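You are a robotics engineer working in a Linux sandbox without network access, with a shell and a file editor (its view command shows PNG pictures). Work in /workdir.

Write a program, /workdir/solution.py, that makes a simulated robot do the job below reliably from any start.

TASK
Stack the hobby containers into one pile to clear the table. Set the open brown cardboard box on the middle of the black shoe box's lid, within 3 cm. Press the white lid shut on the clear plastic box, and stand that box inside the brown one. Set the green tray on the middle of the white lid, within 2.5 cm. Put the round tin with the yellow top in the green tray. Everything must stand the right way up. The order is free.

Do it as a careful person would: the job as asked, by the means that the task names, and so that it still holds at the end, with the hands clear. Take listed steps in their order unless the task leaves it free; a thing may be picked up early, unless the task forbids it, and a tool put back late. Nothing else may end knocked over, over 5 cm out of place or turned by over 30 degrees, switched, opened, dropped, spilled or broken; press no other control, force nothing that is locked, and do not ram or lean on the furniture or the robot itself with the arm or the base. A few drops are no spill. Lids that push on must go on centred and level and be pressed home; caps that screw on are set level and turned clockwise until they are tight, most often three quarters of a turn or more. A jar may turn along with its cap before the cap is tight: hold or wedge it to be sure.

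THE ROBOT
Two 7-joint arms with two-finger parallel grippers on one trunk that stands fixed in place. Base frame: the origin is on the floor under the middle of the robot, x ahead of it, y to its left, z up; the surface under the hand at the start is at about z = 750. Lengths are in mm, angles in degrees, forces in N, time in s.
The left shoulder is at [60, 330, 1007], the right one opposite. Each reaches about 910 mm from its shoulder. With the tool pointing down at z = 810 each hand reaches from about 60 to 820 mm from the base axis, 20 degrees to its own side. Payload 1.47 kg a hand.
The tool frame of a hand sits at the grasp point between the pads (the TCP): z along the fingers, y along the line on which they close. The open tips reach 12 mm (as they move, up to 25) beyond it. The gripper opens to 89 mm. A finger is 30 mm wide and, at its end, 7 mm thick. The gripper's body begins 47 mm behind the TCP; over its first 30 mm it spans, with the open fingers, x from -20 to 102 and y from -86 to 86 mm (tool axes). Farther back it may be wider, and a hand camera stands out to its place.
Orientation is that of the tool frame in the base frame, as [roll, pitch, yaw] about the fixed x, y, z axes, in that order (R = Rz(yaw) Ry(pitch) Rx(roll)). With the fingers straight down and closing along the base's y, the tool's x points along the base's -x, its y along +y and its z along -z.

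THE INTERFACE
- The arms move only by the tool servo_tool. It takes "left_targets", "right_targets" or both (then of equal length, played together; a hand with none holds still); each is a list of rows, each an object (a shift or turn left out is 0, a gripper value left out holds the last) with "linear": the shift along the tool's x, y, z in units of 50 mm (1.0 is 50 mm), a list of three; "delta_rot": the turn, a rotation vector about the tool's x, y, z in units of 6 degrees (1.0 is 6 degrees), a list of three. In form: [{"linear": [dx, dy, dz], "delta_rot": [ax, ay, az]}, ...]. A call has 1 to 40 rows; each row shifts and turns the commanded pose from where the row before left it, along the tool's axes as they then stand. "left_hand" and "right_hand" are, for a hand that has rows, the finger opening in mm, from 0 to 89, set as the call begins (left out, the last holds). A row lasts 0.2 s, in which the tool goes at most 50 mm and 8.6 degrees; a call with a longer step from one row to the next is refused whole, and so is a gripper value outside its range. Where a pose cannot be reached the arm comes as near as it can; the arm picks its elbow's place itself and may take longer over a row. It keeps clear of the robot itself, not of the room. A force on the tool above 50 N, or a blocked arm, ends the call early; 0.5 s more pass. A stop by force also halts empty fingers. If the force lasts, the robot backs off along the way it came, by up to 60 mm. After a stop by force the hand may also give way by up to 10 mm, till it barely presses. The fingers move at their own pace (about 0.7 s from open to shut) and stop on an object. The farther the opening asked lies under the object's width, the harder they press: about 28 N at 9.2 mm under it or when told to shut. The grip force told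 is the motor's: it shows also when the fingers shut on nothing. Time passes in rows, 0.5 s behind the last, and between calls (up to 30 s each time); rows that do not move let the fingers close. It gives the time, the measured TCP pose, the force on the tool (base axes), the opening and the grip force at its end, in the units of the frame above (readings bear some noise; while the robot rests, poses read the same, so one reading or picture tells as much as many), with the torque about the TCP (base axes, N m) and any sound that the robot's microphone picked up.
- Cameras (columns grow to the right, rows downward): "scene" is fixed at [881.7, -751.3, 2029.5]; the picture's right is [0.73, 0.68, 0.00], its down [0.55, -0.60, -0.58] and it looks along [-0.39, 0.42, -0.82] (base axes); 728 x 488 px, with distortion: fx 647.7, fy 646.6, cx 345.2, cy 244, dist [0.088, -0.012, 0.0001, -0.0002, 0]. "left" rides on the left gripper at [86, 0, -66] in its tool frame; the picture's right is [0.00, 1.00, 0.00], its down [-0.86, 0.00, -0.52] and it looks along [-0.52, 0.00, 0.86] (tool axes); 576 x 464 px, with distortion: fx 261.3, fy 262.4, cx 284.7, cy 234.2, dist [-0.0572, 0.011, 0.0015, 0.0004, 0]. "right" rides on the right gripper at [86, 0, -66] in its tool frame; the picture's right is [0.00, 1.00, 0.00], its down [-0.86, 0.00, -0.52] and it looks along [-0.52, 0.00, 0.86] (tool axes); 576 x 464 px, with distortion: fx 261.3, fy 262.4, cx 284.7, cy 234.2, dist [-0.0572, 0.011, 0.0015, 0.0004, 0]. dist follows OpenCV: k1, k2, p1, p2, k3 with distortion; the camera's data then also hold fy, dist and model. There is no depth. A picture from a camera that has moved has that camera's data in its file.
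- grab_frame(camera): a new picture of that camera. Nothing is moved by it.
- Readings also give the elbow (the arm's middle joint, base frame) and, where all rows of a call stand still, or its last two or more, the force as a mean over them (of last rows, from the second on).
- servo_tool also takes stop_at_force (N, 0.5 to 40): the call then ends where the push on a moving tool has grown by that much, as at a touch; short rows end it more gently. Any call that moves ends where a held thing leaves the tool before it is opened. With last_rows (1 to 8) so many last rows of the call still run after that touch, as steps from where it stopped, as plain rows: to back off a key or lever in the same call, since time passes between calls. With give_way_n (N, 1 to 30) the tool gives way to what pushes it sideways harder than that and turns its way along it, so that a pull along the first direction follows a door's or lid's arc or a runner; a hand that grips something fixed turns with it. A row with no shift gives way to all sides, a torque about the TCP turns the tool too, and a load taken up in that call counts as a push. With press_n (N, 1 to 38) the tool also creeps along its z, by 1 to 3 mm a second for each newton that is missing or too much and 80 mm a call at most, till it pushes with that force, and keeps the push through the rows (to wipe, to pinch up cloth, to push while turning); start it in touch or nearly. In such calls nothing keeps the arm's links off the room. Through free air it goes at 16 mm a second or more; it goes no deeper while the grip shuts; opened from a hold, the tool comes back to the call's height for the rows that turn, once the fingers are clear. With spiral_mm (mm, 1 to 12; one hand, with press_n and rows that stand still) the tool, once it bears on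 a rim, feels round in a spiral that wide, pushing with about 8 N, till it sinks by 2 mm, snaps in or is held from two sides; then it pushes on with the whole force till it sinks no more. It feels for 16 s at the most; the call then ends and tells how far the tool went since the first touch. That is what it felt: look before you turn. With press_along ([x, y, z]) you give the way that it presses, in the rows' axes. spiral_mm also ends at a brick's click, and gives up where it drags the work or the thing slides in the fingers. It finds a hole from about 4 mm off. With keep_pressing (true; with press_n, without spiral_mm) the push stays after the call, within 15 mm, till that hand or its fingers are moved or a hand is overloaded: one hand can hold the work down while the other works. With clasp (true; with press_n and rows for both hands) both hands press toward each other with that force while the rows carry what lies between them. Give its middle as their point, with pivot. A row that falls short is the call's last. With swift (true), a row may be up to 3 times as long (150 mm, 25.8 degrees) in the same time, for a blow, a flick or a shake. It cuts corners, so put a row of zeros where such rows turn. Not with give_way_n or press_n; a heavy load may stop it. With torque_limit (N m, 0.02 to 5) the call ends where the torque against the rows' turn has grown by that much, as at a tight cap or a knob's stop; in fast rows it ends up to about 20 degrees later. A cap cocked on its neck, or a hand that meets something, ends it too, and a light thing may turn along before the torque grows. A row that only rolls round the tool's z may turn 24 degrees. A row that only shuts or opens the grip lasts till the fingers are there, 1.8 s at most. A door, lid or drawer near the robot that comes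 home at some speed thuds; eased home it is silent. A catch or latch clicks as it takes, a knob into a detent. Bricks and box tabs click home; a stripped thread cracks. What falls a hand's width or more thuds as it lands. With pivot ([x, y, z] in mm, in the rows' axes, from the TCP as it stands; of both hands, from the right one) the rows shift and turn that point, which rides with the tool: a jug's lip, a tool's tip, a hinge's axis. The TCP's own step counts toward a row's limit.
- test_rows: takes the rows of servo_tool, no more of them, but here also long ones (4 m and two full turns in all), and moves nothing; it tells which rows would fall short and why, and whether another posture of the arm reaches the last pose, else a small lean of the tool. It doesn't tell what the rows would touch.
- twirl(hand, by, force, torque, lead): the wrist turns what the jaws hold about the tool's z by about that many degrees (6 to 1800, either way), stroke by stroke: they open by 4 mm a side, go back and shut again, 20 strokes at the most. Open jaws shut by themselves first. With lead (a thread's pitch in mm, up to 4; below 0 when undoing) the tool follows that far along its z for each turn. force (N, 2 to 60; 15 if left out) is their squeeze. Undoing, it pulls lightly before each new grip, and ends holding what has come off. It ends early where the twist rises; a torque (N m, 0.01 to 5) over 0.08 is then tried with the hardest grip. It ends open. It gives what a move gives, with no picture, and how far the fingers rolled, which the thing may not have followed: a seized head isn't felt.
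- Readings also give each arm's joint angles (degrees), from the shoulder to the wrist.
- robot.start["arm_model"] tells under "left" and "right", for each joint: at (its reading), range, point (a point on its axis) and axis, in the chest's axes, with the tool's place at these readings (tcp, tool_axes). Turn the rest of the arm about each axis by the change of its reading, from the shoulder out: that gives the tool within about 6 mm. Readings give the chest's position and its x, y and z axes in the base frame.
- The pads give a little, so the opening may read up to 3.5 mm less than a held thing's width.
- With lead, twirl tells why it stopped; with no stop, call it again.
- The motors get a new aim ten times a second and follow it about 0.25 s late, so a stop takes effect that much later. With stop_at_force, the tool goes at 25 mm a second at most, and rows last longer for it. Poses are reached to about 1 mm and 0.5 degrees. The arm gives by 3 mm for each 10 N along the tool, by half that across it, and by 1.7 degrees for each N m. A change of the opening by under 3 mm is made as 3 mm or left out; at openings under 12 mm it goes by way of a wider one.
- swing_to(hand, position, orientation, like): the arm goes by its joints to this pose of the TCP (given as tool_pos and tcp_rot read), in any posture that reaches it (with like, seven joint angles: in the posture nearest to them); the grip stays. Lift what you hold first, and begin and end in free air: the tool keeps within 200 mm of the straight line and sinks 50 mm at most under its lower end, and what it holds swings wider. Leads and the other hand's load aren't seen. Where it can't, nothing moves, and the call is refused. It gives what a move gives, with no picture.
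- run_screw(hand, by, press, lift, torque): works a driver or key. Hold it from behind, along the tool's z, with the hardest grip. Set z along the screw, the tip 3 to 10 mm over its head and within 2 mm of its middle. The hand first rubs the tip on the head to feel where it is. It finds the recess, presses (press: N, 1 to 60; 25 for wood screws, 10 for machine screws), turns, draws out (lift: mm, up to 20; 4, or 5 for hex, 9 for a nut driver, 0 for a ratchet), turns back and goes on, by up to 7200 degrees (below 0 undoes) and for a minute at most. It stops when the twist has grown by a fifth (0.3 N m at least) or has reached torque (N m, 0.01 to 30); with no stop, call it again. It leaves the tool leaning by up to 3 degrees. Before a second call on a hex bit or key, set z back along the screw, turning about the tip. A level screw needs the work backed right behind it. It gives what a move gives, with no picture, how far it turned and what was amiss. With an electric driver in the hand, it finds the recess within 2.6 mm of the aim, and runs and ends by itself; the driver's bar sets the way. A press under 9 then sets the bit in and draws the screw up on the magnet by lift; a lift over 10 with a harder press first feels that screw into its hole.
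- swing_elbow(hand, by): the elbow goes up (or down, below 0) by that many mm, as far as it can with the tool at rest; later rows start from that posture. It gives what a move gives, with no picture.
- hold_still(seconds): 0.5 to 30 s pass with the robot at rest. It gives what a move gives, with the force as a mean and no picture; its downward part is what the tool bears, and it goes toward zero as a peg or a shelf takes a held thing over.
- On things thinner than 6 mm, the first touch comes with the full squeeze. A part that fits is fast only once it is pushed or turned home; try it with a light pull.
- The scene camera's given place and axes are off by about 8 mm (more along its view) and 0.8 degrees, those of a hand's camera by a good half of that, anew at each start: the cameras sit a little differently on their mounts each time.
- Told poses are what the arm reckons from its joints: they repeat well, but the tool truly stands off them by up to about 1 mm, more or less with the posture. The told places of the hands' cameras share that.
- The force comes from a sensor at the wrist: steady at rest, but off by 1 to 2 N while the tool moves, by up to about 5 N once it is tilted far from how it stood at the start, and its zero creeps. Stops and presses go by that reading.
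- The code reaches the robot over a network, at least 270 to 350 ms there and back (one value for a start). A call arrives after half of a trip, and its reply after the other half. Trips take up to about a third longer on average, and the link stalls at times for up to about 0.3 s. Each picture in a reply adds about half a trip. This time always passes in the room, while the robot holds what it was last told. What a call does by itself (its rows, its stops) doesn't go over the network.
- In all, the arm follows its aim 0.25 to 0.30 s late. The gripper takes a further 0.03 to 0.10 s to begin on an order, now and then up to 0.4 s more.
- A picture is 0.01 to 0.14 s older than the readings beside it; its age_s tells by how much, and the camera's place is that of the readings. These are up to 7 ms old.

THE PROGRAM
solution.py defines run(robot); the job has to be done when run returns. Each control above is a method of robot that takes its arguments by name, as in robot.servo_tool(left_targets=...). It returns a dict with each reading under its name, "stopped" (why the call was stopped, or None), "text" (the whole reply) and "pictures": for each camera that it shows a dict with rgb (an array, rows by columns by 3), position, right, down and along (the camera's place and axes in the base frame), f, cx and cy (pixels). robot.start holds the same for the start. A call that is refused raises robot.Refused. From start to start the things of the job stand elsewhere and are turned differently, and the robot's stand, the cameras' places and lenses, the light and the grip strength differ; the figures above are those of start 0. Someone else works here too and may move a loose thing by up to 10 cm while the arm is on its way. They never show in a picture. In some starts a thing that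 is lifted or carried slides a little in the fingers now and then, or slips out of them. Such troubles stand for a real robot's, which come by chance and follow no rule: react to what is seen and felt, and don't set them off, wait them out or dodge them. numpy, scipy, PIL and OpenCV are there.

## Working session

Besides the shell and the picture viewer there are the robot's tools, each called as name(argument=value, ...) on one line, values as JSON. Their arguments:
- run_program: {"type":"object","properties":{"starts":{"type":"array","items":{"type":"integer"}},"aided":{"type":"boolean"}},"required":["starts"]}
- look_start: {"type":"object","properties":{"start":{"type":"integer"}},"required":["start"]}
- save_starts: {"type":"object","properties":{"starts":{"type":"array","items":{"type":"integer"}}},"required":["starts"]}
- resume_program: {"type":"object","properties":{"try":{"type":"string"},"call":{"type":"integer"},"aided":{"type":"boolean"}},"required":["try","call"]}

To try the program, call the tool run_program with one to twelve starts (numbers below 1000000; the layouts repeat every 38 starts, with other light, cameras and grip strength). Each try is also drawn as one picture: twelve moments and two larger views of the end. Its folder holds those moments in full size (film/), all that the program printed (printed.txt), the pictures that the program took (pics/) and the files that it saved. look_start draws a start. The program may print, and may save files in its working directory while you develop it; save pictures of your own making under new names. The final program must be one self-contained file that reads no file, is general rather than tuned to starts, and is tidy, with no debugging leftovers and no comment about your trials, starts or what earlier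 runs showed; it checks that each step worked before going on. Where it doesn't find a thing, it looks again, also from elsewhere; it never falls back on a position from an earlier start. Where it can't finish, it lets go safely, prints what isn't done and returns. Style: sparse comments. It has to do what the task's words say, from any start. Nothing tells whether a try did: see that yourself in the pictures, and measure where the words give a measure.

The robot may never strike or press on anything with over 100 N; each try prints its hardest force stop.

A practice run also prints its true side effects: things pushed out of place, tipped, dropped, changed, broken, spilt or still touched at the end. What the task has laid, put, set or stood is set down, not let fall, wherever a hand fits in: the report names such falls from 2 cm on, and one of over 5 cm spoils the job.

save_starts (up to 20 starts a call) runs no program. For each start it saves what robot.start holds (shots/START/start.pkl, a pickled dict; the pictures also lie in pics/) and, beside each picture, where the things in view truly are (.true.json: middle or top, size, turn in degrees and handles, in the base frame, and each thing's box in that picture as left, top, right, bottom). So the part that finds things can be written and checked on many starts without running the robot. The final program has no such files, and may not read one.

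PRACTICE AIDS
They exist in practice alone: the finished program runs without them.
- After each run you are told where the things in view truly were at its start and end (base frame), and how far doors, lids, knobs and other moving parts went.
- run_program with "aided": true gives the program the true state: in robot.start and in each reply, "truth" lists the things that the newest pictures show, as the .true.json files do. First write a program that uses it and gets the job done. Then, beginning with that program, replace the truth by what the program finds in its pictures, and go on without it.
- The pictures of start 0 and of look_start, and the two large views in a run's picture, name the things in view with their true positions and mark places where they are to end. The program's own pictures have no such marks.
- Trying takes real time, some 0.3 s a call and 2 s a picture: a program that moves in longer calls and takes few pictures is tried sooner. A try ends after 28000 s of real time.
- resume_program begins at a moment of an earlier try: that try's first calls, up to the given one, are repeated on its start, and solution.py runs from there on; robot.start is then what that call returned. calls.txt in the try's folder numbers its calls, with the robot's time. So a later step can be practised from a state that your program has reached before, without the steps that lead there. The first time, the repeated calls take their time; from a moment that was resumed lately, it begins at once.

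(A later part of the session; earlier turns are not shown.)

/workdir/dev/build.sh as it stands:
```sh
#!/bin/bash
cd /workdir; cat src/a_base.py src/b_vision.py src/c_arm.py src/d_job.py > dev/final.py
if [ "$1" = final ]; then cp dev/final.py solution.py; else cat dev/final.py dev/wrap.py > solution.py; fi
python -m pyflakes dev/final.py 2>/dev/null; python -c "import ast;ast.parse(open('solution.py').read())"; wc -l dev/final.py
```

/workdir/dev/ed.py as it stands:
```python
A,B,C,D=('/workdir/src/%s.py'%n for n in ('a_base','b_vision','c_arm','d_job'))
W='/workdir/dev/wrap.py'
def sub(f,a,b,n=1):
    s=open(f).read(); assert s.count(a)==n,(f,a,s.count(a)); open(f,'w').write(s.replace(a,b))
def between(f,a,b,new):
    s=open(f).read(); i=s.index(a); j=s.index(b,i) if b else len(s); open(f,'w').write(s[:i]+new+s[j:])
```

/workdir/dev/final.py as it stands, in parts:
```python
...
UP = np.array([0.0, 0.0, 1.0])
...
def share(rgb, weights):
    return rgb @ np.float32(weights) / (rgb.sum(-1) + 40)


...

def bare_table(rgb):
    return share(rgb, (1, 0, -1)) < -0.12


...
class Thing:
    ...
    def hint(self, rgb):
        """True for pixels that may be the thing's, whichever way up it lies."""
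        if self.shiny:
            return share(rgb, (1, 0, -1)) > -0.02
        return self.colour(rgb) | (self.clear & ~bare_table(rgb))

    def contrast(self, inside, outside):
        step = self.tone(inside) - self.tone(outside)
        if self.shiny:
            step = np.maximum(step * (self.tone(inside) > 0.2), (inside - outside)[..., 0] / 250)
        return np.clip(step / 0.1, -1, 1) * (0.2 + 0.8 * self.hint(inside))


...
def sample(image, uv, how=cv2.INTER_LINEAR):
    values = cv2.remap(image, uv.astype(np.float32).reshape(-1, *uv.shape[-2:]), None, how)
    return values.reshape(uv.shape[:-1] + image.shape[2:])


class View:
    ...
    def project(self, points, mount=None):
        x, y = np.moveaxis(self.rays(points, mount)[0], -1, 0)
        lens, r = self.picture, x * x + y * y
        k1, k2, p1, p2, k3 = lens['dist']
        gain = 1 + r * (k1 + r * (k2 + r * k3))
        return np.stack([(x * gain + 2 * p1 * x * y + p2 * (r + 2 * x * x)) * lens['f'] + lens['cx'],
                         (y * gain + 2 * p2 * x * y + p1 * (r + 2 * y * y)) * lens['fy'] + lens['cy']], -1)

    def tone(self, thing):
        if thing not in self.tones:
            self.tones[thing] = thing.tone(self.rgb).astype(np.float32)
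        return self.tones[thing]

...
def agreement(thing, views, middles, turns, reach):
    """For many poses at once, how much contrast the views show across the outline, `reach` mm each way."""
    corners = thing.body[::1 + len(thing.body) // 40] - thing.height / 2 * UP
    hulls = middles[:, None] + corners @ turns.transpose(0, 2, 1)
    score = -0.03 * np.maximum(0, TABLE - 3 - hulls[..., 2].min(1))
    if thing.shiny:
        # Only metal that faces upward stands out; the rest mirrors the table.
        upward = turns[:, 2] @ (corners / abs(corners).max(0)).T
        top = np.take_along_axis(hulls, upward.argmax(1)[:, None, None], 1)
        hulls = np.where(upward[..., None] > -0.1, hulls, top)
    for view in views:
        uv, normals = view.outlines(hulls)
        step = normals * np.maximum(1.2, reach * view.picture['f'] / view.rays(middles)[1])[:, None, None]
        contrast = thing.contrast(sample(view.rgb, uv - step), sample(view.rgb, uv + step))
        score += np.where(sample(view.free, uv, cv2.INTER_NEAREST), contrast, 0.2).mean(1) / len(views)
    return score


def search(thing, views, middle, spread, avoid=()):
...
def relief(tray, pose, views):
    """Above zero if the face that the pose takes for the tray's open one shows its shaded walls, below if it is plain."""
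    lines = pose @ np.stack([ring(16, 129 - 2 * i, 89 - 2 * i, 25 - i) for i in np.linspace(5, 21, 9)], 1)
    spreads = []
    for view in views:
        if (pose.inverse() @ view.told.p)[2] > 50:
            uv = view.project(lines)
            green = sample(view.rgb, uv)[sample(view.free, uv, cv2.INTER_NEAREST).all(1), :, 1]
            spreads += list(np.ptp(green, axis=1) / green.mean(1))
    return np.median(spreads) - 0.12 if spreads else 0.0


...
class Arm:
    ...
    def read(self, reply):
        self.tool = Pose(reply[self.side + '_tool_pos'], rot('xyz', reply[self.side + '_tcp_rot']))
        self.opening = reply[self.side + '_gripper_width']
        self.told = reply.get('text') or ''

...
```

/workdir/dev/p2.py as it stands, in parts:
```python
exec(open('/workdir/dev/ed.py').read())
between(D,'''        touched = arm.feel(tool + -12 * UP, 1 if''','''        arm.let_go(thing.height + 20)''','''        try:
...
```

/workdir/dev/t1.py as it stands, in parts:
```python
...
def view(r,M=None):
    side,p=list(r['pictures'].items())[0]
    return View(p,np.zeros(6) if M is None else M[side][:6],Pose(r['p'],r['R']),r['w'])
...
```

```bash
cd /workdir && sed -n 1,300p src/d_job.py
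```

```text
# ---------------------------------------------------------------- the job

class Job:
    STEPS, MISSES = 40, 7

    def __init__(self, robot):
        self.left, self.right = self.arms = Arm(robot, 'left'), Arm(robot, 'right')
        self.things = self.shoe, self.box, self.tub, self.lid, self.tray, self.tin = make_things()
        self.pile = []
        self.album = []
        self.failures = []
        self.origin = None
        self.disturbed = False

    def work(self):
        waiting = [self.right, self.left]
        for _ in range(3):
            waiting = [arm for arm in waiting if not arm.unfold()]
        for _ in range(self.STEPS):
            try:
                self.advance()
            except Setback as setback:
                print(f'Trying again: {setback}.')
                self.album, self.disturbed = [], bool(self.pile)
                self.recover()
            if len(self.pile) == len(self.things):
                return
        raise Unfinished('too many tries')

    def advance(self):
        """Takes the step that the state of things calls for."""
        thing = self.things[len(self.pile)]
        if thing.misses >= self.MISSES:
            raise Unfinished(f'the {thing.name} cannot be gripped')
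        if thing is self.shoe:
            self.prepare()
        elif thing.astray:
            self.rescue(thing)
        elif self.disturbed and not (thing.pose and thing.pose.p[2] > TABLE + 50):
            self.check_top()
        elif thing is self.lid:
            self.close_tub()
        else:
            self.place(thing, 6)
            self.pile.append(thing)

    def use(self, arm):
        for other in self.arms:
            if other is not arm:
                other.park()
        return arm

    def nearest(self, pose):
        return min(self.arms, key=lambda arm: arm.radius(pose))

    def arm_for(self, thing):
        arm = self.left if thing in (self.shoe, self.box, self.tin) else self.right
        return self.nearest(thing.pose) if thing.pose and thing.pose.p[1] * arm.sign < -150 else arm

    def known(self):
        return [thing for thing in self.things if thing.pose]

    def crowding(self, shape, tools, thing=None, ground=None):
        """A cost for points of the hand that come too near anything but the thing, at these poses of the tool."""
        points, room = np.vstack([tool @ shape[:, :3] for tool in tools]), np.tile(shape[:, 3], len(tools))
        cost = 25 * max(0, (room + TABLE - points[:, 2]).max()) + (ground.risk(points) if ground else 0)
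        for other in self.known():
            if other is not thing:
                lack = room - other.distance(points)
                cost += 25 * max(0, lack.max()) + 3 * max(0, (lack + room).max())
        return cost

    # Finding things

    def areas(self):
        """Where a thing can lie: on the table, on the shoe box or in the brown one, and on top of the pile."""
        areas = [((600, 0, TABLE), (500, 800))]
        for base in dict.fromkeys(self.pile[1:2] + self.pile[-1:]):
            areas.append((base.pose.p + base.floor * UP, (280, 240)))
        return areas

    def spot(self, view, thing, guess=None, least=0.55):
        pose = follow(view, thing) if thing in self.pile else locate(view, thing, self.areas(), guess, least)
        if pose:
            thing.renew(pose, view)
        if pose and thing is self.lid and thing in self.pile:
            self.tub.pose = thing.pose.at_height(self.tub.pose.p[2])
        return pose is not None

    def spot_base(self, view, thing):
        """Renews the pose of the pile's top from what shows of it beside the thing."""
        view.hide(thing.pose @ thing.body, 5)
        return self.spot(view, self.pile[-1])

    def look_from(self, arm, pose):
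        while self.crowding(hand(89), [pose]):
            pose = arm.reachable(pose + 15 * UP)
        self.use(arm)
        try:
            arm.travel(pose)
        except Setback:
            if not arm.cramped:
                raise
        return arm.look()

    def inspect(self, arm, thing):
        """Looks at a thing from close by, if need be from two sides, and renews its pose; false if it isn't there."""
        for _ in range(3):
            expected = thing.pose
            poses = arm.viewpoint(thing), arm.viewpoint(thing, 90, 70)
            if not any(self.spot(self.look_from(arm, pose), thing, expected) for pose in poses):
                return False
            if np.linalg.norm(thing.pose.p - expected.p) < 45:
                break
        return True

    def overviews(self, first):
        """Pictures of the table: those at hand, then new ones from either side, then all with less demand."""
        yield from ((arm, view, 0.8) for arm, view in reversed(self.album) if arm is first)
        fresh = []
        for arm in sorted(self.arms, key=lambda arm: arm is not first):
            for pose in arm.lookouts():
                fresh.append((arm, self.look_from(arm, pose)))
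                self.album = self.album[-5:] + fresh[-1:]
                yield *fresh[-1], 0.8
        yield from ((arm, view, 0.55) for arm, view in fresh)

    def find(self, thing):
        """Looks where the thing was last, then all over the table."""
        if thing.pose and self.inspect(self.arm_for(thing), thing):
            return
        for arm, view, least in self.overviews(self.arm_for(thing)):
            if self.spot(view, thing, least=least) and self.inspect(arm, thing):
                return
        raise Unfinished(f'the {thing.name} is not to be seen')

    def sight(self, thing):
        """Renews the pose of a loose thing, which is astray if it doesn't stand where it was last."""
        if not thing.pose:
            self.find(thing)
        elif not self.inspect(self.arm_for(thing), thing):
            raise thing.setback('is not where it was', missed=True)

    def calibrate(self, arm, thing):
        """Finds how the camera sits on the hand, from pictures of one thing taken with the hand turned about."""
        self.find(thing)
        views = []
        for turn, farther in ((0, 0), (-110, 0), (0, 170), (110, 0)):
            view = self.look_from(arm, arm.viewpoint(thing, turn, farther))
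            if self.spot(view, thing, thing.pose):
                views.append((view, thing.pose))
        if len(views) >= 3:
            middle = Pose(np.mean([pose.p for _, pose in views], 0), views[0][1].R).level(TABLE)
            views = [view for view, _ in views]
            for start in (middle, middle.turned(90)):
                pose, arm.mount[:] = fit(thing, start, views, FLAT, calibrate=True)
                if min(view.match(thing, pose) for view in views) > 0.55:
                    thing.pose = pose
                    return
        arm.mount[:] = 0
        raise Setback(f'the {arm.side} camera\'s pictures of the {thing.name} do not agree')

    def prepare(self):
        for arm, thing in ((self.right, self.tub), (self.left, self.box)):
            if not arm.mount.any():
                self.calibrate(arm, thing)
        # From one side alone, an edge of the shoe box may be lost against the robot's dark stand.
        shoe = self.shoe
        self.find(shoe)
        arm = self.arm_for(shoe)
        views = [shoe.view] + [self.look_from(arm, arm.viewpoint(shoe, turn)) for turn in (-90, 90)]
        guesses = [locate(view, shoe, self.areas(), shoe.pose) or shoe.pose for view in views]
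        shoe.pose = max((fit(shoe, guess.level(TABLE), views, FLAT) for guess in guesses),
                        key=lambda pose: sum(view.match(shoe, pose) for view in views))
        self.pile.append(shoe)

    # Picking up and setting down

    def failed_at(self, tool):
        return sum(np.linalg.norm(tool.p - old.p) + tool.angle_to(old) < 35 for old in self.failures)

    def grasp_cost(self, thing, grasp, tools, ground):
        shape, tool = hand(grasp.opening), tools[0]
        body = shape[FINGER_POINTS:]
        return (grasp.cost + 120 * self.failed_at(tool) + self.crowding(shape, tools, thing, ground)
                + 25 * max(0, (body[:, 3] - thing.distance(tool @ body[:, :3])).max()))

    def plan(self, thing):
        """The easiest arm and grasp, and the turn about the vertical that the thing gets on the pile."""
        base, ground = self.pile[-1], Ground([thing.view], self.known())
        lengthwise = (self.shoe if base is self.box else base).pose.yaw
        options = []
        for grasp in thing.grasps:
            tool = thing.pose @ grasp.pose
            cost = self.grasp_cost(thing, grasp, [tool], ground)
            for arm, turn in product(self.arms, thing.turns):
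                yaw = lengthwise + turn - heading(grasp.pose.R)
                there = Pose(base.pose.p + base.floor * UP, rot('z', yaw)) @ grasp.pose
                options.append((cost + arm.effort(tool) + arm.effort(there), arm, grasp, yaw - base.pose.yaw))
        return min(options, key=lambda option: option[0])[1:]

    def confirm(self, arm, thing, within):
        """Looks again on the way in and follows small changes."""
        before = thing.pose
        if not self.spot(arm.look(), thing, before):
            raise thing.setback('is no longer where it was seen', missed=True)
        if thing.pose.apart(before) > within or abs(wrap(thing.pose.yaw - before.yaw)) > 8:
            raise Setback(f'the {thing.name} has been moved')

    def take(self, arm, thing, grasp):
        """Closes in gently along the fingers, and grips."""
        tool = thing.pose @ grasp.pose
        self.failures.append(tool)
        arm.grasp = grasp
        arm.move(tool.back((tool.p - arm.tool.p) @ tool.R[:, 2]), step=10)
        goal = tool.back(9 * grasp.shallow)
        if arm.feel(goal, 3, step=4) and np.linalg.norm(arm.tool.p - goal.p) > 4:
            raise thing.setback('is not free to be gripped', missed=True)
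        if grasp.shallow and arm.feel(tool.back(-7), 2):
            arm.servo(STILL * 4, grasp.squeeze, press_n=3)
        else:
            arm.grip(grasp.squeeze)
        if not grasp.gauge[0] <= arm.opening <= grasp.gauge[1]:
            raise thing.setback('is not between the fingers', missed=True)
        if not thing.astray:
            held = track(arm.look(), thing, thing.pose, arm.tool, GRASPED)
            if not held:
                raise thing.setback('is not held as it should be', missed=True)
            thing.pose = held
        self.failures.clear()
        arm.load, arm.held, self.origin, thing.misses = thing, arm.tool.inverse() @ thing.pose, arm.tool, 0

    def pick(self, arm, thing, grasp):
        self.use(arm).travel((thing.pose @ grasp.pose).back(thing.sight), grasp.opening)
        self.confirm(arm, thing, 20)
        tips = (grasp.pose @ [0, 0, fingertip(grasp.opening)])[2]
        arm.move((thing.pose @ grasp.pose).back((thing.height + 16 - tips) / -grasp.pose.R[2, 2]), step=30)
        self.confirm(arm, thing, 10)
        self.take(arm, thing, grasp)

    def carry(self, arm, end):
        lifted = arm.reachable(arm.tool.at_height(max(end.p[2], arm.tool.p[2] + 55)))
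        arm.move(arm.tool + 12 * UP, step=4)
        arm.move(lifted, step=25)
        arm.move(end, step=30)

    def put(self, arm, thing, turn, shift):
        """Carries the thing over the pile, corrects for how it lies in the hand by then, and sets it down."""
        base = self.pile[-1]
        wall = base.height - base.floor

        def goal():
            seat = base.pose.level(base.pose.p[2] + base.floor).turned(turn)
            return Pose(seat @ shift, seat.R)

        hover = goal() @ arm.held.inverse() + (wall + 45) * UP
        if thing is self.lid:
            # Held off to the side, the lid leaves the clear box in sight.
            hover = hover + hover.R[:, 1] * np.sign(arm.held.p[1]) * 85 + 10 * UP
        self.carry(arm, arm.reachable(hover))
        view = arm.look()
        thing.pose = track(view, thing, arm.tool @ arm.held, arm.tool, SLID) or arm.tool @ arm.held
        self.spot_base(view, thing)
        arm.held = arm.tool.inverse() @ thing.pose
        tool = goal() @ arm.held.inverse()
        arm.move(tool.at_height(arm.tool.p[2]), step=12)
        arm.feel(tool + (wall + 20) * UP, 4, step=5)
        try:
            touched = arm.feel(tool + -12 * UP, 1 if thing is self.lid else 2)
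            if touched and arm.tool.p[2] > tool.p[2] + 5:
                touched = arm.feel(tool + -12 * UP, 2)
        except Setback:
            # What comes out of the fingers on touching down is as good as set down.
            touched, thing.astray = True, arm.tool.p[2] > tool.p[2] + 15
            if thing.astray:
                raise
        if not touched or arm.tool.p[2] - tool.p[2] > (wall - 4 if wall > 5 else 30):
            raise Setback(f'the {thing.name} did not come to rest on the {base.name}')
        arm.let_go(thing.height + 20)
        thing.pose, thing.placed = goal(), True

    def recover(self):
        """Sets a load back where it was taken, and gets the hands up and out of the way."""
        for arm in self.arms:
            if arm.load:
                arm.load.astray = True
                with suppress(Setback):
                    self.carry(arm, arm.reachable(self.origin.at_height(max(arm.tool.p[2] + 55, self.origin.p[2]))))
                    arm.move(self.origin + 80 * UP, step=25)
                with suppress(Setback):
                    if arm.load:
                        arm.feel(arm.tool.at_height(TABLE), 2, step=3)
            with suppress(Setback):
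                if arm.grasp or arm.tool.p[2] < SAFE_Z:
                    arm.let_go(75)

    def place(self, thing, tilt):
        """Moves the thing until it is seen to sit on top of the pile."""
        self.sight(thing)
        if thing.placed and self.sits(thing, tilt):
```

```bash
cd /workdir && sed -n 301,561p src/d_job.py; cat dev/t21.py; cat dev/e27.py; cat dev/rt.sh
```

```text
            return
        if thing is self.lid and thing.pose.R[2, 0] > 0:
            thing.pose = thing.pose.turned(180)
        arm, grasp, turn = self.plan(thing)
        # The lid fits too closely to be aimed home. It is laid on overhanging the near side and the end
        # with the long tab (on which it stood raised), and is then nudged in.
        shift = [-3.5, 4 * np.sign(grasp.pose.p[1]), 0] if thing is self.lid else [0, 0, 0]
        self.pick(arm, thing, grasp)
        self.put(arm, thing, turn, shift)
        self.disturbed = False
        self.sight(thing)
        if thing is not self.lid:
            self.spot_base(thing.view, thing)
        if not (self.sits(thing, tilt) and self.top_in_place()):
            raise thing.setback(f'does not sit right on the {self.pile[-1].name}')

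    def sits(self, thing, tilt, tolerance=None):
        base = self.pile[-1]
        return (thing.pose.apart(base.pose) < (tolerance or thing.tolerance) and thing.pose.tilt < tilt
                and abs(thing.pose.p[2] - base.pose.p[2] - base.floor) < 3 + tilt)

    def top_in_place(self):
        top = self.pile[-1]
        return top is self.shoe or top.pose.apart(self.pile[-2].pose) < 1.4 * top.tolerance

    def check_top(self):
        """Looks whether the top of the pile is still in its place; if not, it has to be placed anew."""
        top = self.pile[-1]
        if top in (self.shoe, self.lid):
            self.find(top)
        elif not (self.inspect(self.arm_for(top), top) and self.top_in_place()):
            raise self.pile.pop().setback('has been pushed out of its place')
        self.disturbed = False

    # Fallen things

    def search_from(self, arm, poses, thing):
        """Pictures to search a thing in. The lid is blanked out where it might pass for the clear box."""
        views = [self.look_from(arm, pose) for pose in poses]
        if thing is self.tub and any(self.spot(view, self.lid, least=0.8) for view in views):
            for view in views:
                view.hide(self.lid.pose @ self.lid.body, 5)
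        return views

    def sightings(self, thing):
        """Scores and poses for a thing, with the near and far views: round its last place, then all over."""
        regions = [(thing.pose.p, 330), (self.pile[-1].pose.p, 170)]
        regions += [((x, y), 250) for y, x in product((-450, 450, 0), (430, 720))]
        examined = []
        for (x, y, *_), spread in regions:
            middle = Pose([x, y, TABLE + 110])
            far = self.search_from(self.nearest(middle), self.nearest(middle).round_about(middle), thing)
            for _ in range(2):
                score, thing.pose = search(thing, far, middle.p, (spread, spread, 120), examined)
                if score < (0.55 if thing.shiny else 0.4):
                    break
                examined.append(thing.middle)
                arm = self.nearest(thing.pose)
                poses = [arm.viewpoint(thing, turn, 30) for turn in (110, 0, -110)]
                near = self.search_from(arm, [pose.at_height(max(pose.p[2], 1010)) for pose in poses], thing)
                score, pose = search(thing, near, thing.middle, 35)
                yield score - 0.04 * sum(tool.apart(pose) < 60 for tool in self.failures), pose, near, far

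    def survey(self, thing):
        """Finds a thing that may lie any way up. Gives the views that show it and its surroundings."""
        score = 0
        for count, sighting in enumerate(self.sightings(thing)):
            if sighting[0] > score:
                score, pose, near, far = sighting
            if score > max(0.6, 0.76 - 0.04 * count):
                break
        if score < 0.5:
            raise Unfinished(f'the {thing.name} is not to be seen')
        thing.pose = self.right_way_up(thing, pose, near)
        self.spot_base(near[1], thing)
        return near + far

    def right_way_up(self, thing, pose, views):
        """Chooses between a pose and its like-looking flip."""
        if thing is not self.tub and pose.tilt > 90:
            pose = pose.flipped(thing.height)
        if thing is not self.tin:
            pose = fit(thing, pose, views, LOOSE)
        if thing in (self.tin, self.tray):
            sign = yellowness if thing is self.tin else relief
            flipped = sign(thing, pose.flipped(thing.height), views) > sign(thing, pose, views)
        else:
            # Two failed grasps speak against what the tabs seem to show.
            flipped = thing is self.lid and shows_tabs(thing, pose, views) != len(self.failures) // 2 % 2
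        return pose.flipped(thing.height) if flipped else pose

    def stands_ready(self, thing):
        """Whether the thing can be taken to its place from where it lies."""
        on_table = thing.pose.tilt < 16 and (thing.pose @ thing.body)[:, 2].min() < TABLE + 8
        on_pile = thing is not self.tin and self.sits(thing, 4 if thing.flat else 20, 150) and self.top_in_place()
        return (on_table or on_pile) and thing.misses < 2

    def rescue_options(self, thing, ground):
        """Arms, grasps and tool poses for setting the thing down nearer to upright, the most promising first."""
        picks = []
        for grasp in thing.rescues:
            tool = thing.pose @ grasp.pose
            landing = tool.lean < 82 and thing.landing(grasp)
            if landing:
                way = [tool, tool.back(35), tool.back(75), tool.back(75) + 50 * UP, tool + 40 * UP]
                cost = self.grasp_cost(thing, grasp, way, ground) + tool.lean + landing.tilt
                cost += 100 * (landing.tilt > 80) + 100 * (landing.tilt > 100)
                if grasp.shallow and tool.p[2] > TABLE + 100:
                    cost += tool.apart(self.pile[-1].pose)
                picks += [(cost + arm.effort(tool), arm, grasp, landing) for arm in self.arms]
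        clearings = {arm: list(ground.clearings(arm)) for arm in self.arms}
        options = []
        for cost, arm, grasp, landing in sorted(picks, key=lambda pick: pick[0])[:24]:
            ends = []
            for (spot, room), yaw in product(clearings[arm], range(0, 360, 30)):
                end = Pose(spot * [1, 1, 0], rot('z', yaw)) @ landing @ grasp.pose
                ends.append((cost + arm.effort(end) + 0.2 * end.angle_to(thing.pose @ grasp.pose)
                             + 0.15 * (end.apart(thing.pose) + end.apart(self.shoe.pose))
                             + 4 * max(0, np.linalg.norm(thing.half) + 30 - room)
                             + self.crowding(hand(grasp.release), [end, end.back(75)], thing, ground), arm, grasp, end))
            options += sorted(ends, key=lambda option: option[0])[:9:4]
        return [option[1:] for option in sorted(options, key=lambda option: option[0])]

    def ferry(self, arm, thing, grasp, end, ground):
        """Two raised poses between which hand and load pass clear of everything, as low as may be."""
        start, load = thing.pose @ grasp.pose, grasp.pose.inverse() @ thing.body
        load = np.vstack([load, (load + np.roll(load, 1, 0)) / 2])
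        shape = np.vstack([hand(grasp.opening), np.c_[load, np.full(len(load), 18)]])
        for z in np.arange(max(start.p[2], end.p[2]) + 50, 1250, 25):
            a, b = (arm.reachable(pose.at_height(z)) for pose in (start, end))
            if not self.crowding(shape, [a, *arm.between(a, b, 30, 15)], thing, ground):
                break
        return a, b

    def roll_over(self, tray, ground):
        """Rights a tray that lies upside down: a fingertip presses on one long edge and draws it down and away."""
        def cost(arm, edge):
            sweep = [edge @ Pose([out, 0, 5]) for out in (8, 50, 100)]
            return arm.effort(edge) + 120 * self.failed_at(edge) + self.crowding(hand(0), sweep, tray, ground)

        edges = [tray.pose.flipped(tray.height) @ pinch([0, s * (tray.half[1] + 15), tray.height], 90 * s)
                 for s in (1, -1)]
        arm, edge = min(product(self.arms, edges), key=lambda option: cost(*option))
        self.failures.append(edge)
        arm.travel(edge @ Pose([8, 0, -50]), 0)
        if arm.feel(edge @ Pose([8, 0, 9]), 3, step=4):
            raise tray.setback('cannot be got at from the side', missed=True)
        # Pushing the wall a little tells exactly where it is.
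        arm.feel(edge @ Pose([-5, 0, 9]), 3)
        edge = arm.tool @ Pose([-3.5, 0, -9])
        arm.move(edge @ Pose([6, 0, 9]), edge @ Pose([6, 0, -8]), edge.back(8), step=8)
        if arm.feel(edge.back(-6), 2):
            stroke = [arm.tool @ Pose([out, 0, depth]) for out, depth in ((0, 5), (0, 10), (14, 13), (39, 13))]
            arm.servo(arm.rows(stroke, 45) + STILL)
        arm.move(edge @ Pose([70, 0, -15]), arm.reachable(edge @ Pose([110, 0, -130])), step=25)

    def rescue(self, thing):
        """Finds a thing that has gone astray and, if need be, stands it on a bare part of the table."""
        views = self.survey(thing)
        if self.stands_ready(thing):
            thing.astray = False
            return
        views += [self.look_from(arm, arm.lookouts()[0]) for arm in self.arms]
        ground = Ground(views, self.known())
        self.use(None)
        if thing is self.tray and thing.pose.tilt > 150:
            return self.roll_over(thing, ground)
        for arm, grasp, end in self.rescue_options(thing, ground)[:40]:
            tool = thing.pose @ grasp.pose
            lifted, hover = self.ferry(arm, thing, grasp, end, ground)
            if arm.can_follow([*arm.route(arm.tool, tool.back(75)), tool, lifted, hover, end, end.back(75)]):
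                break
        else:
            raise thing.setback('lies out of reach', missed=True)
        arm.travel(tool.back(75), grasp.opening)
        self.take(arm, thing, grasp)
        arm.move(arm.tool + 12 * UP, step=4)
        arm.move(lifted, step=15)
        arm.move(hover, end + 45 * UP, step=25)
        arm.feel(end + -25 * UP, 2, step=3)
        arm.let_go(75)

    # The lid

    def easiest(self, point, ways):
        arm, pose = min(((arm, Pose(point, down(way))) for arm, way in product(self.arms, ways)),
                        key=lambda option: option[0].effort(option[1]) + 80 * option[0].parked)
        return self.use(arm), pose

    def nudge(self, axis, side, rim):
        """Pushes one side of the loose lid inward with the back of a finger, till its skirt drops over the rim."""
        lid = self.lid.pose
        outward = side * unit(lid.yaw + 90 * axis)
        edge = lid.at_height(rim + fingertip(0) - 5).p + outward * self.lid.half[axis]
        arm, pose = self.easiest(edge, (bearing(outward) + 90, bearing(outward) - 90))
        start = pose + 24 * outward
        arm.travel(start + 40 * UP, 0)
        if arm.feel(start, 3, step=5):
            raise Setback('a finger met something beside the lid')
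        arm.feel(pose + 1 * outward, 8)
        arm.move(start, start + 40 * UP, step=15)

    def lid_level(self, arm, pose):
        """Height of the lid's middle, by touch."""
        if not arm.feel(pose + -10 * UP, 2):
            raise self.lid.setback('was not felt under the fingers')
        return arm.tool.p[2] - fingertip(0)

    def press(self, rim):
        """Presses the lid home, if it is felt to lie down on the rim; true if it is then shut."""
        arm, pose = self.easiest(self.lid.pose.at_height(rim + 4.5 + fingertip(0)).p,
                                 self.lid.pose.yaw + np.arange(0, 360, 90))
        arm.travel(pose + 35 * UP, 0)
        arm.move(pose + 14 * UP, step=12)
        loose = self.lid_level(arm, pose)
        shut = False
        if loose < rim + 7:
            shut = any(arm.press(force) for force in (20, 30, 38))
            arm.ease_off()
            arm.move(pose + 12 * UP, step=6)
            shut |= self.lid_level(arm, pose) < min(loose - 1.2, rim + 3.6)
        arm.move(pose + 35 * UP, step=15)
        return shut

    def close_tub(self):
        self.place(self.lid, 16)
        rim = self.tub.pose.p[2] + self.tub.height
        pushed = []
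        for _ in range(8):
            rise = 2 * self.lid.half * self.lid.pose.R[2, :2]
            if abs(rise).max() < 6 and self.press(rim):
                self.lid.pose = self.lid.pose.level(rim - 10.5)
                self.pile.append(self.lid)
                return self.check_top()
            sides = sorted(product((0, 1), (1, -1)), key=lambda s: s[1] * rise[s[0]] + 5 * pushed.count(s))
            pushed.append(sides[0])
            self.nudge(*sides[0], rim)
            self.sight(self.lid)
            if not self.sits(self.lid, 16, 60):
                break
            self.tub.pose = Pose(self.lid.pose.level(self.tub.pose.p[2]).p, self.tub.pose.R)
        raise self.lid.setback('has not gone down on the rim')

    def clear_hands(self):
        self.recover()
        for arm in self.arms:
            try:
                arm.park()
            except Setback:
                arm.unfold()


def run(robot):
    job = Job(robot)
    try:
        job.work()
        print('The pile is complete.')
    except (Unfinished, robot.Refused) as reason:
        left = [thing.task for thing in job.things[1:] if thing not in job.pile]
        print(f'Stopped: {reason}. Not done: {"; ".join(left)}.')
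    job.clear_hands()
import sys; sys.path.insert(0,'/workdir/dev')
from t20 import *
from final import share,sample,UP,TABLE
var=sys.argv[1]
def brown(c): return (share(c,(1,-1.65,0.65))>0)&(share(c,(1,0,-1))>0.125)
def ok(c): return ~brown(c)&(share(c,(-1,2,-1))<0.17)
def contrast(inside,outside):
    step=tin.tone(inside)-tin.tone(outside)
    step=np.maximum(step*(tin.tone(inside)>0.2),(inside-outside)[...,0]/250)
    good=ok(inside)&(share(inside,(1,0,-1))>-0.12)
    if 'S' in var:
        step=np.maximum.reduce([(tin.tone(inside)-tin.tone(outside))*(tin.tone(inside)>0.2),(inside-outside)[...,0]/250,F.bare_table(outside)*(outside-inside)[...,2]/300]) 
        good=ok(inside)&(inside.max(-1)>60)
    if 'B' in var:
        blue=F.bare_table(outside)
        step=np.maximum(step,blue*(outside-inside)[...,2]/300-~blue)
        good|=blue&(inside[...,2]>60)&ok(inside)
    return np.clip(step/0.1,-1,1)*(0.2+0.8*good)
def agreement(thing, views, middles, turns, reach):
    corners = thing.body[::1 + len(thing.body) // 40] - thing.height / 2 * UP
    hulls = middles[:, None] + corners @ turns.transpose(0, 2, 1)
    score = -0.03 * np.maximum(0, TABLE - 3 - hulls[..., 2].min(1))
    upward = turns[:, 2] @ (corners / abs(corners).max(0)).T
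    top = np.take_along_axis(hulls, upward.argmax(1)[:, None, None], 1)
    keep=upward[..., None] > -0.1
    if 'F' in var: keep|=(abs(turns[:,2,2])<0.5)[:,None,None]
    if 'G' in var: keep=upward[..., None] > -0.55
    hulls = np.where(keep, hulls, top)
    for view in views:
        uv, normals = view.outlines(hulls)
        step = normals * np.maximum(1.2, reach * view.picture['f'] / view.rays(middles)[1])[:, None, None]
        c = contrast(sample(view.rgb, uv - step), sample(view.rgb, uv + step))
        score += np.where(sample(view.free, uv, cv2.INTER_NEAREST), c, 0.2).mean(1) / len(views)
        if 'T' in var:
            crest=(top[:,0]+middles)/2+UP*np.where(abs(turns[:,2,2])<0.5,15,3)[:,None]
            px=sample(view.rgb,view.project(crest))
            score-=0.3*~(ok(px)&(share(px,(1,0,-1))>-0.05)&(px[:,0]>60))/len(views)
        if 'M' in var:
            score-=0.3*~tin.hint(sample(view.rgb,view.project(middles+12*UP)))/len(views)
    return score
F.agreement=agreement
tin.hint=lambda c: ok(c)&(share(c,(1,0,-1))>-0.04)&(c[...,0]>55)
C=[c for c in cases(9) if (c[0],c[1]) in {('032_2',89),('033_4',87),('033_4',95),('033_4',104),('033_6',117),('069_200',8),('069_200',11),('069_200',26),('070_200',8),('070_200',11),('070_200',22),('070_200',25)}]
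print(var); evaluate(C)
_yel=yellowness; _S=[1]
def yellowness(*a): return _S[0]*_yel(*a)
_job0=_job
def _work(job):
    t=job.tin; t.pose=t.pose or Pose([600,230,750])
    for k in range(4):
        _S[0]=-1 if k%2==0 else 1
        t.astray=True; print('ROUND',k)
        for n in range(7):
            try: job.rescue(t)
            except Setback as e: print('Trying again',e); job.recover()
            if not t.astray: break
        t.misses=0
Job.work=_work
#!/bin/bash
# rt.sh run_start extra.py : resume just after the tray was placed
cd /workdir; T=$(grep "SEE .* inspect green tray" runs/$1/log.txt | tail -1 | awk '{print $1}'); python dev/res.py $1 $T 'box,tub,lid,tray'; [ -n "$2" ] && cat $2 >> solution.py; true
```

```bash
cd /workdir && cp -r src src_ctx8 && cat > /tmp/ed1.py <<'EOF'
exec(open('/workdir/dev/ed.py').read())
sub(A,'''def bare_table(rgb):
''','''def brown_or_green(rgb):
    brown = (share(rgb, (1, -1.65, 0.65)) > 0) & (share(rgb, (1, 0, -1)) > 0.125)
    return brown | (share(rgb, (-1, 2, -1)) > 0.17)


def bare_table(rgb):
''')
sub(A,'''            return share(rgb, (1, 0, -1)) > -0.02
''','''            return ~brown_or_green(rgb) & (share(rgb, (1, 0, -1)) > -0.04) & (rgb[..., 0] > 55)
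''')
sub(A,'''        step = self.tone(inside) - self.tone(outside)
        if self.shiny:
            step = np.maximum(step * (self.tone(inside) > 0.2), (inside - outside)[..., 0] / 250)
        return np.clip(step / 0.1, -1, 1) * (0.2 + 0.8 * self.hint(inside))
''','''        """How much like the thing's edge the step between two pixels looks, from -1 to 1."""
        step = self.tone(inside) - self.tone(outside)
        if self.shiny:
            # Metal is lighter than its surroundings, or darker where it mirrors the table.
            lighter, darker = (inside - outside)[..., 0] / 250, (outside - inside)[..., 2] / 300
            step = np.max([step * (self.tone(inside) > 0.2), lighter, darker * bare_table(outside)], 0)
            likely = ~brown_or_green(inside) & (inside.max(-1) > 60)
        else:
            likely = self.hint(inside)
        return np.clip(step / 0.1, -1, 1) * (0.2 + 0.8 * likely)
''')
sub(B,'''        # Only metal that faces upward stands out; the rest mirrors the table.
''','''        # Unless it stands on edge, only the metal that faces upward stands out.
''')
sub(B,'''        hulls = np.where(upward[..., None] > -0.1, hulls, top)
''','''        hulls = np.where(((upward > -0.1) | (abs(turns[:, 2, 2:]) < 0.5))[..., None], hulls, top)
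''')
sub(B,'''        score += np.where(sample(view.free, uv, cv2.INTER_NEAREST), contrast, 0.2).mean(1) / len(views)
''','''        score += np.where(sample(view.free, uv, cv2.INTER_NEAREST), contrast, 0.2).mean(1) / len(views)
        if thing.shiny:
            score -= 0.3 * ~thing.hint(sample(view.rgb, view.project(middles + 12 * UP))) / len(views)
''')
sub(B,'''    """Above zero if the face that the pose takes for the tray's open one shows its shaded walls, below if it is plain."""''',
'''    """Above zero if the face that the pose takes for the tray's open one shows shaded walls, below if it is plain."""''')
sub(D,'''    except (Unfinished, robot.Refused) as reason:''','''    except (Unfinished, robot.Refused, ValueError, cv2.error) as reason:''')
sub(D,'''            if score > max(0.6, 0.76 - 0.04 * count):''','''            if score > max(0.6, 0.76 - 0.04 * count) + 0.08 * thing.shiny:''')
EOF
python /tmp/ed1.py && dev/build.sh && python -m pyflakes dev/final.py; awk 'length>120' dev/final.py; cat dev/t20.py | head -60
```

```text
1472 dev/final.py
"""tin search: true score against best false score"""
import sys,glob,re,time; sys.path.insert(0,'/workdir/dev')
from ov import *
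tin=TH['tin']
def cases(limit=5):
    for log in sorted(glob.glob('/workdir/runs/*/log.txt')):
        d=log[:-8]; seen=[]
        if '033_start8' in d: continue
        for m in re.finditer(r'SEARCH (\d+) round tin .*true t(\d+)',open(log).read()):
            k=int(m[1]); fs=[glob.glob(d+'/s%03d_*.pkl'%(k+i)) for i in range(3)]
            if k in seen or not all(fs): continue
            L=[load(f[0]) for f in fs]; views=[v for v,_ in L]; tr=L[-1][1]; c=np.array(tr['tin of beeswax']['centre'],float)
            tools=np.array([pickle.load(open(f[0],'rb'))['p'] for f in fs]); far=np.ptp(tools,axis=0).max()>100
            mid=np.r_[tools[[0,2],:2].mean(0),860]
            if abs(mid-c)[:2].max()>(330 if far else 60): continue
            seen.append(k)
            if len(seen)>limit: break
            yield d[14:].replace('start',''),k,far,int(m[2]),views,mid,c,tr
def evaluate(C):
    for d,k,far,tilt,views,mid,c,tr in C:
        s,p=F.search(tin,views,c,12); e=np.linalg.norm(p@[0,0,12]-c)
        line='%s %3d %s t%3d z%d true %.2f e%4.1f t%3.0f'%(d,k,'far ' if far else 'near',tilt,c[2],s,e,p.tilt)
        if far:
            s2,p2=F.search(tin,views,mid,(330,330,120),[c]); s3,p3=F.search(tin,views,mid,(330,330,120))
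            line+=' | false %.2f %s | free %.2f %s'%(s2,(p2@[0,0,12]).round(),s3,'HIT' if np.linalg.norm(p3@[0,0,12]-c)<30 else 'miss')
        print(line,flush=True)
if __name__=='__main__':
    t0=time.time(); evaluate([c for c in cases() if c[3]>10 or c[0] in('066_207',)]); print(time.time()-t0)
python3.13: No module named pyflakes
```

```bash
cd /workdir && timeout 550 python dev/t20.py 2>&1 | tail -70
```

```text
032_2  78 far  t180 z762 true 0.97 e 5.6 t  8 | false 0.76 [769. 268. 767.] | free 0.97 HIT
032_2  81 near t180 z762 true 1.00 e 2.2 t  4
032_2  86 far  t180 z762 true 1.00 e 3.3 t  4 | false 0.73 [768. 266. 783.] | free 1.00 HIT
032_2  89 near t180 z762 true 1.00 e 3.2 t  2
032_2  94 far  t180 z762 true 1.00 e 2.7 t  6 | false 0.71 [766. 267. 767.] | free 1.00 HIT
033_4  87 far  t 90 z910 true 0.54 e10.9 t 39 | false 0.76 [763. 212. 769.] | free 0.76 miss
033_4  95 far  t 90 z910 true 0.61 e 9.7 t144 | false 0.61 [ 56. 264. 795.] | free 0.62 miss
033_4 101 far  t 90 z910 true 0.63 e 5.4 t 41 | false 0.75 [734. 145. 786.] | free 0.76 miss
033_4 104 near t 90 z910 true 0.68 e 7.5 t 97
033_4 109 far  t 90 z910 true 0.58 e 7.8 t 77 | false 0.75 [764. 218. 768.] | free 0.75 miss
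033_6 117 far  t 14 z962 true 1.00 e 2.1 t167 | false 0.72 [712. 164. 769.] | free 1.00 HIT
033_6 120 near t 14 z962 true 1.00 e 2.8 t166
066_207 108 far  t  0 z762 true 1.00 e 4.2 t178 | false 0.76 [719. 270. 766.] | free 1.00 HIT
066_207 111 near t  0 z762 true 1.00 e 3.6 t176
069_200   8 far  t 90 z787 true 0.97 e 4.8 t 87 | false 0.61 [735. 122. 787.] | free 0.97 HIT
069_200  11 far  t 90 z787 true 0.88 e 4.0 t 90 | false 0.70 [782. 139. 790.] | free 0.88 HIT
069_200  26 far  t 90 z787 true 0.94 e 3.7 t 92 | false 0.53 [445. 300. 830.] | free 0.94 HIT
070_200   8 far  t180 z762 true 1.00 e 3.3 t178 | false 0.56 [402.  31. 922.] | free 1.00 HIT
070_200  11 near t180 z762 true 1.00 e 1.9 t  2
070_200  14 far  t180 z762 true 1.00 e 2.8 t  3 | false 0.68 [726. 104. 782.] | free 1.00 HIT
135.0839807987213
```

```bash
cd /workdir && cat > /tmp/ed2.py <<'EOF'
exec(open('/workdir/dev/ed.py').read())
sub(B,'''            score -= 0.3 * ~thing.hint(sample(view.rgb, view.project(middles + 12 * UP))) / len(views)
''','''            # Much else passes for a metal edge, so the demand is higher.
            crest = thing.hint(sample(view.rgb, view.project(middles + 12 * UP)))
            score -= np.where(crest, 0.15, 0.45) / len(views)
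''')
sub(D,''' + 0.08 * thing.shiny:''',''':''')
sub(D,'''                if score < (0.55 if thing.shiny else 0.4):''','''                if score < 0.4:''')
EOF
python /tmp/ed2.py && dev/rt.sh 066_start200 dev/e27.py
```

```text
1474 dev/final.py
135 267.3 s servo_tool
```

resume_program(try="066_start200", call=135, aided=true)

```text
start 200: the program ran to its end; ended at 1275 s after 395 calls; force stops 0; side effects: none; picture: runs/071_start200/film.png
truly, at the start (base frame, mm): kit box middle [419.0, 485.0, 768.0], turned -150.0 degrees; box lid middle [490.0, 50.0, 852.0], turned 0.0 degrees; lidded parts box middle [387.0, -351.0, 780.0], turned 112.0 degrees; kit box top [419.0, 485.0, 751.0], turned -150.0 degrees; parts tray middle [712.0, -219.0, 758.0], turned 0.0 degrees; lid middle [560.0, -180.0, 763.0], turned -90.0 degrees; tin of beeswax middle [607.0, 227.0, 762.0], turned -149.0 degrees; parts tray top [712.0, -219.0, 751.0], turned 0.0 degrees; shoe box middle [490.0, 50.0, 808.0], turned 0.0 degrees
truly, at the end (base frame, mm): kit box middle [490.0, 50.0, 887.0], turned -180.0 degrees; box lid middle [490.0, 50.0, 851.0], turned 0.0 degrees; lidded parts box middle [495.0, 50.0, 902.0], turned -177.0 degrees; parts tray middle [495.0, 50.0, 947.0], turned 4.0 degrees; lid middle [495.0, 50.0, 931.0], turned 3.0 degrees; tin of beeswax middle [517.0, 325.0, 762.0], turned -177.0 degrees; parts tray top [495.0, 50.0, 941.0], turned 4.0 degrees
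ROUND 0
ROUND 1
ROUND 2
Trying again the round tin slipped out
Trying again the round tin slipped out
Trying again the round tin slipped out
Trying again the round tin slipped out
ROUND 3
complete
```

```bash
cd /workdir && grep -E "SEARCH|SURVEY|ROUND|Trying|TAKE|RESCUE" runs/071_start200/log.txt | cut -c1-200 | head -90
```

```text
 276.0 SAY ROUND 0
 289.2 SEARCH 0 round tin 0.84 [606.0, 226.5, 778.5] y-144.2 t168.7 ERR [3.4, -0.4, 4.7] 0.0 (true t0)
 302.4 SEARCH 3 round tin 0.85 [606.6, 224.8, 753.8] y-148.3 t1.3 ERR [1.6, 1.5, 3.8] 0.0 (true t0)
 302.4 SURVEY round tin misses 0 [606.2, 225.1, 777.8] y-148.3 t178.7 ERR [1.6, 1.5, 3.8] 0.0 (true t0)
 369.0 SEARCH 8 round tin 0.82 [457.4, 280.5, 792.0] y66.7 t92.0 ERR [1.6, -0.6, 3.5] 0.0 (true t90)
 382.6 SEARCH 11 round tin 0.78 [434.5, 280.9, 789.3] y-92.2 t87.3 ERR [1.2, 0.5, 1.8] 0.0 (true t90)
 382.6 SURVEY round tin misses 0 [458.5, 280.8, 790.4] y-92.2 t92.7 ERR [1.2, 0.5, 1.8] 0.0 (true t90)
 444.2 SEARCH 16 round tin 0.85 [436.6, 427.9, 773.9] y-84.5 t177.5 ERR [2.8, 0.2, -0.1] 0.0 (true t180)
 457.6 SEARCH 19 round tin 0.85 [437.8, 428.8, 748.9] y32.5 t1.8 ERR [1.3, 0.1, -1.1] 0.0 (true t180)
 457.6 SURVEY round tin misses 0 [437.8, 428.8, 748.9] y32.5 t1.8 ERR [1.3, 0.1, -1.1] 0.0 (true t180)
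 457.6 SAY ROUND 1
 470.1 SEARCH 22 round tin 0.85 [436.9, 429.5, 774.2] y45.6 t176.2 ERR [0.2, -0.9, 0.2] 0.0 (true t180)
 483.5 SEARCH 25 round tin 0.85 [435.7, 428.7, 748.9] y19.0 t2.3 ERR [1.9, -1.1, -1.1] 0.0 (true t180)
 483.5 SURVEY round tin misses 0 [436.6, 428.9, 772.9] y19.0 t177.7 ERR [1.9, -1.1, -1.1] 0.0 (true t180)
 545.5 SEARCH 30 round tin 0.76 [479.8, 263.8, 788.3] y-152.9 t88.3 ERR [0.8, 0.1, 0.6] 0.0 (true t90)
 559.0 SEARCH 33 round tin 0.72 [480.9, 263.7, 787.0] y28.7 t88.6 ERR [0.3, 0.7, -0.7] 0.0 (true t90)
 559.0 SEARCH 30 round tin 0.41 [726.4, 181.5, 847.9] y131.7 t15.6 ERR [-173.6, 208.5, 71.4] 0.0 (true t90)
 581.1 SEARCH 36 round tin 0.52 [785.8, 147.9, 827.5] y95.2 t139.9 ERR [-205.8, 257.7, 30.3] 0.0 (true t90)
 581.1 SURVEY round tin misses 0 [469.3, 284.7, 787.6] y28.7 t91.4 ERR [0.3, 0.7, -0.7] 0.0 (true t90)
 642.1 SEARCH 41 round tin 0.85 [434.0, 420.2, 753.0] y57.9 t8.7 ERR [-0.6, -1.7, 2.9] 0.0 (true t0)
 656.0 SEARCH 44 round tin 0.85 [432.9, 414.8, 753.5] y145.0 t7.4 ERR [1.5, -0.3, 3.4] 0.0 (true t0)
 656.0 SURVEY round tin misses 0 [432.9, 414.8, 753.5] y145.0 t7.4 ERR [1.5, -0.3, 3.4] 0.0 (true t0)
 656.0 SAY ROUND 2
 668.7 SEARCH 47 round tin 0.85 [434.6, 417.0, 778.0] y-65.4 t171.6 ERR [0.9, -2.0, 4.1] 0.0 (true t0)
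 682.2 SEARCH 50 round tin 0.85 [434.6, 415.8, 754.1] y-63.6 t3.1 ERR [0.6, 0.0, 4.0] 0.0 (true t0)
 682.2 SURVEY round tin misses 0 [434.9, 417.1, 778.0] y-63.6 t176.9 ERR [0.6, 0.0, 4.0] 0.0 (true t0)
 717.0 SAY Trying again the round tin slipped out
 732.5 SEARCH 55 round tin 0.85 [442.6, 398.8, 778.6] y-154.9 t171.5 ERR [1.9, 1.2, 4.8] 0.0 (true t0)
 745.8 SEARCH 58 round tin 0.85 [440.9, 398.4, 776.1] y-128.7 t175.9 ERR [1.8, 1.4, 2.1] 0.0 (true t0)
 745.8 SURVEY round tin misses 0 [440.9, 398.4, 776.1] y-128.7 t175.9 ERR [1.8, 1.4, 2.1] 0.0 (true t0)
 806.8 SEARCH 63 round tin 0.70 [402.9, 268.9, 794.6] y-159.5 t94.8 ERR [1.6, -2.2, 5.6] 0.0 (true t90)
 820.4 SEARCH 66 round tin 0.67 [403.6, 268.3, 791.1] y-158.6 t93.9 ERR [1.1, -1.4, 2.2] 0.0 (true t90)
 820.4 SEARCH 63 round tin 0.40 [674.5, 359.7, 796.4] y-105.7 t84.5 ERR [-296.2, -14.0, 9.6] 0.0 (true t90)
 841.0 SEARCH 69 round tin 0.41 [714.6, 347.2, 781.8] y53.6 t62.0 ERR [-316.5, 18.0, -0.6] 0.0 (true t90)
 854.4 SEARCH 72 round tin 0.45 [320.3, 32.0, 833.0] y-88.7 t40.4 ERR [160.9, 182.9, 54.1] 0.0 (true t90)
 867.6 SEARCH 75 round tin 0.19 [264.3, 38.1, 852.5] y92.5 t88.0 ERR [193.5, 166.3, 64.9] 0.0 (true t90)
 867.6 SEARCH 72 round tin 0.43 [407.3, 52.9, 944.0] y64.2 t41.3 ERR [72.0, 190.5, 165.0] 0.0 (true t90)
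 886.8 SEARCH 78 round tin 0.37 [389.8, 54.2, 908.8] y122.8 t100.3 ERR [69.5, 189.9, 118.6] 0.0 (true t90)
 886.8 SURVEY round tin misses 0 [411.4, 245.6, 789.4] y-158.6 t86.1 ERR [1.1, -1.4, 2.2] 0.0 (true t90)
 929.2 SAY Trying again the round tin slipped out
 946.2 SEARCH 83 round tin 0.85 [411.9, 384.6, 775.5] y-81.8 t177.8 ERR [3.3, 0.0, 1.5] 0.0 (true t0)
 960.2 SEARCH 86 round tin 0.85 [414.4, 386.4, 776.0] y81.3 t173.8 ERR [1.3, 0.3, 2.1] 0.0 (true t0)
 960.2 SURVEY round tin misses 0 [414.4, 386.4, 776.0] y81.3 t173.8 ERR [1.3, 0.3, 2.1] 0.0 (true t0)
 997.7 SAY Trying again the round tin slipped out
1012.6 SEARCH 91 round tin 0.85 [418.4, 374.0, 752.4] y82.3 t6.0 ERR [-2.1, 2.9, 2.3] 0.0 (true t0)
1026.0 SEARCH 94 round tin 0.85 [414.9, 374.6, 752.8] y-42.4 t2.6 ERR [0.0, 1.1, 2.8] 0.0 (true t0)
1026.0 SURVEY round tin misses 0 [414.3, 375.5, 776.8] y-42.4 t177.4 ERR [0.0, 1.1, 2.8] 0.0 (true t0)
1086.3 SEARCH 99 round tin 0.71 [502.7, 252.5, 791.5] y-69.9 t78.0 ERR [0.6, -4.2, 6.0] 0.0 (true t90)
1099.9 SEARCH 102 round tin 0.73 [490.8, 270.0, 791.3] y-147.2 t94.4 ERR [1.1, -1.7, 2.4] 0.0 (true t90)
1099.9 SEARCH 99 round tin 0.49 [745.1, 137.6, 832.3] y15.8 t88.2 ERR [-141.2, 244.9, 44.7] 0.0 (true t90)
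1121.8 SEARCH 105 round tin 0.50 [776.4, 159.6, 805.8] y145.6 t40.8 ERR [-181.0, 239.0, 26.9] 0.0 (true t90)
1121.8 SURVEY round tin misses 0 [503.4, 249.7, 789.5] y-147.2 t85.6 ERR [1.1, -1.7, 2.4] 0.0 (true t90)
1184.7 SEARCH 110 round tin 0.85 [435.0, 394.0, 754.1] y-93.7 t2.5 ERR [2.7, 1.7, 4.0] 0.0 (true t0)
1198.2 SEARCH 113 round tin 0.85 [434.6, 395.5, 753.1] y-81.3 t6.4 ERR [1.7, 0.9, 3.0] 0.0 (true t0)
1198.2 SURVEY round tin misses 0 [437.3, 395.3, 776.9] y-81.3 t173.6 ERR [1.7, 0.9, 3.0] 0.0 (true t0)
1237.3 SAY Trying again the round tin slipped out
1241.3 SAY ROUND 3
1252.3 SEARCH 118 round tin 0.85 [517.5, 323.2, 780.4] y-65.4 t176.2 ERR [0.4, 1.7, 6.4] 0.0 (true t0)
1266.1 SEARCH 121 round tin 0.85 [517.2, 323.2, 778.6] y35.5 t174.6 ERR [1.0, 1.8, 4.7] 0.0 (true t0)
1266.1 SURVEY round tin misses 0 [514.9, 323.1, 754.8] y35.5 t5.4 ERR [1.0, 1.8, 4.7] 0.0 (true t0)
```

```bash
cd /workdir && dev/build.sh
```

```text
1474 dev/final.py
```

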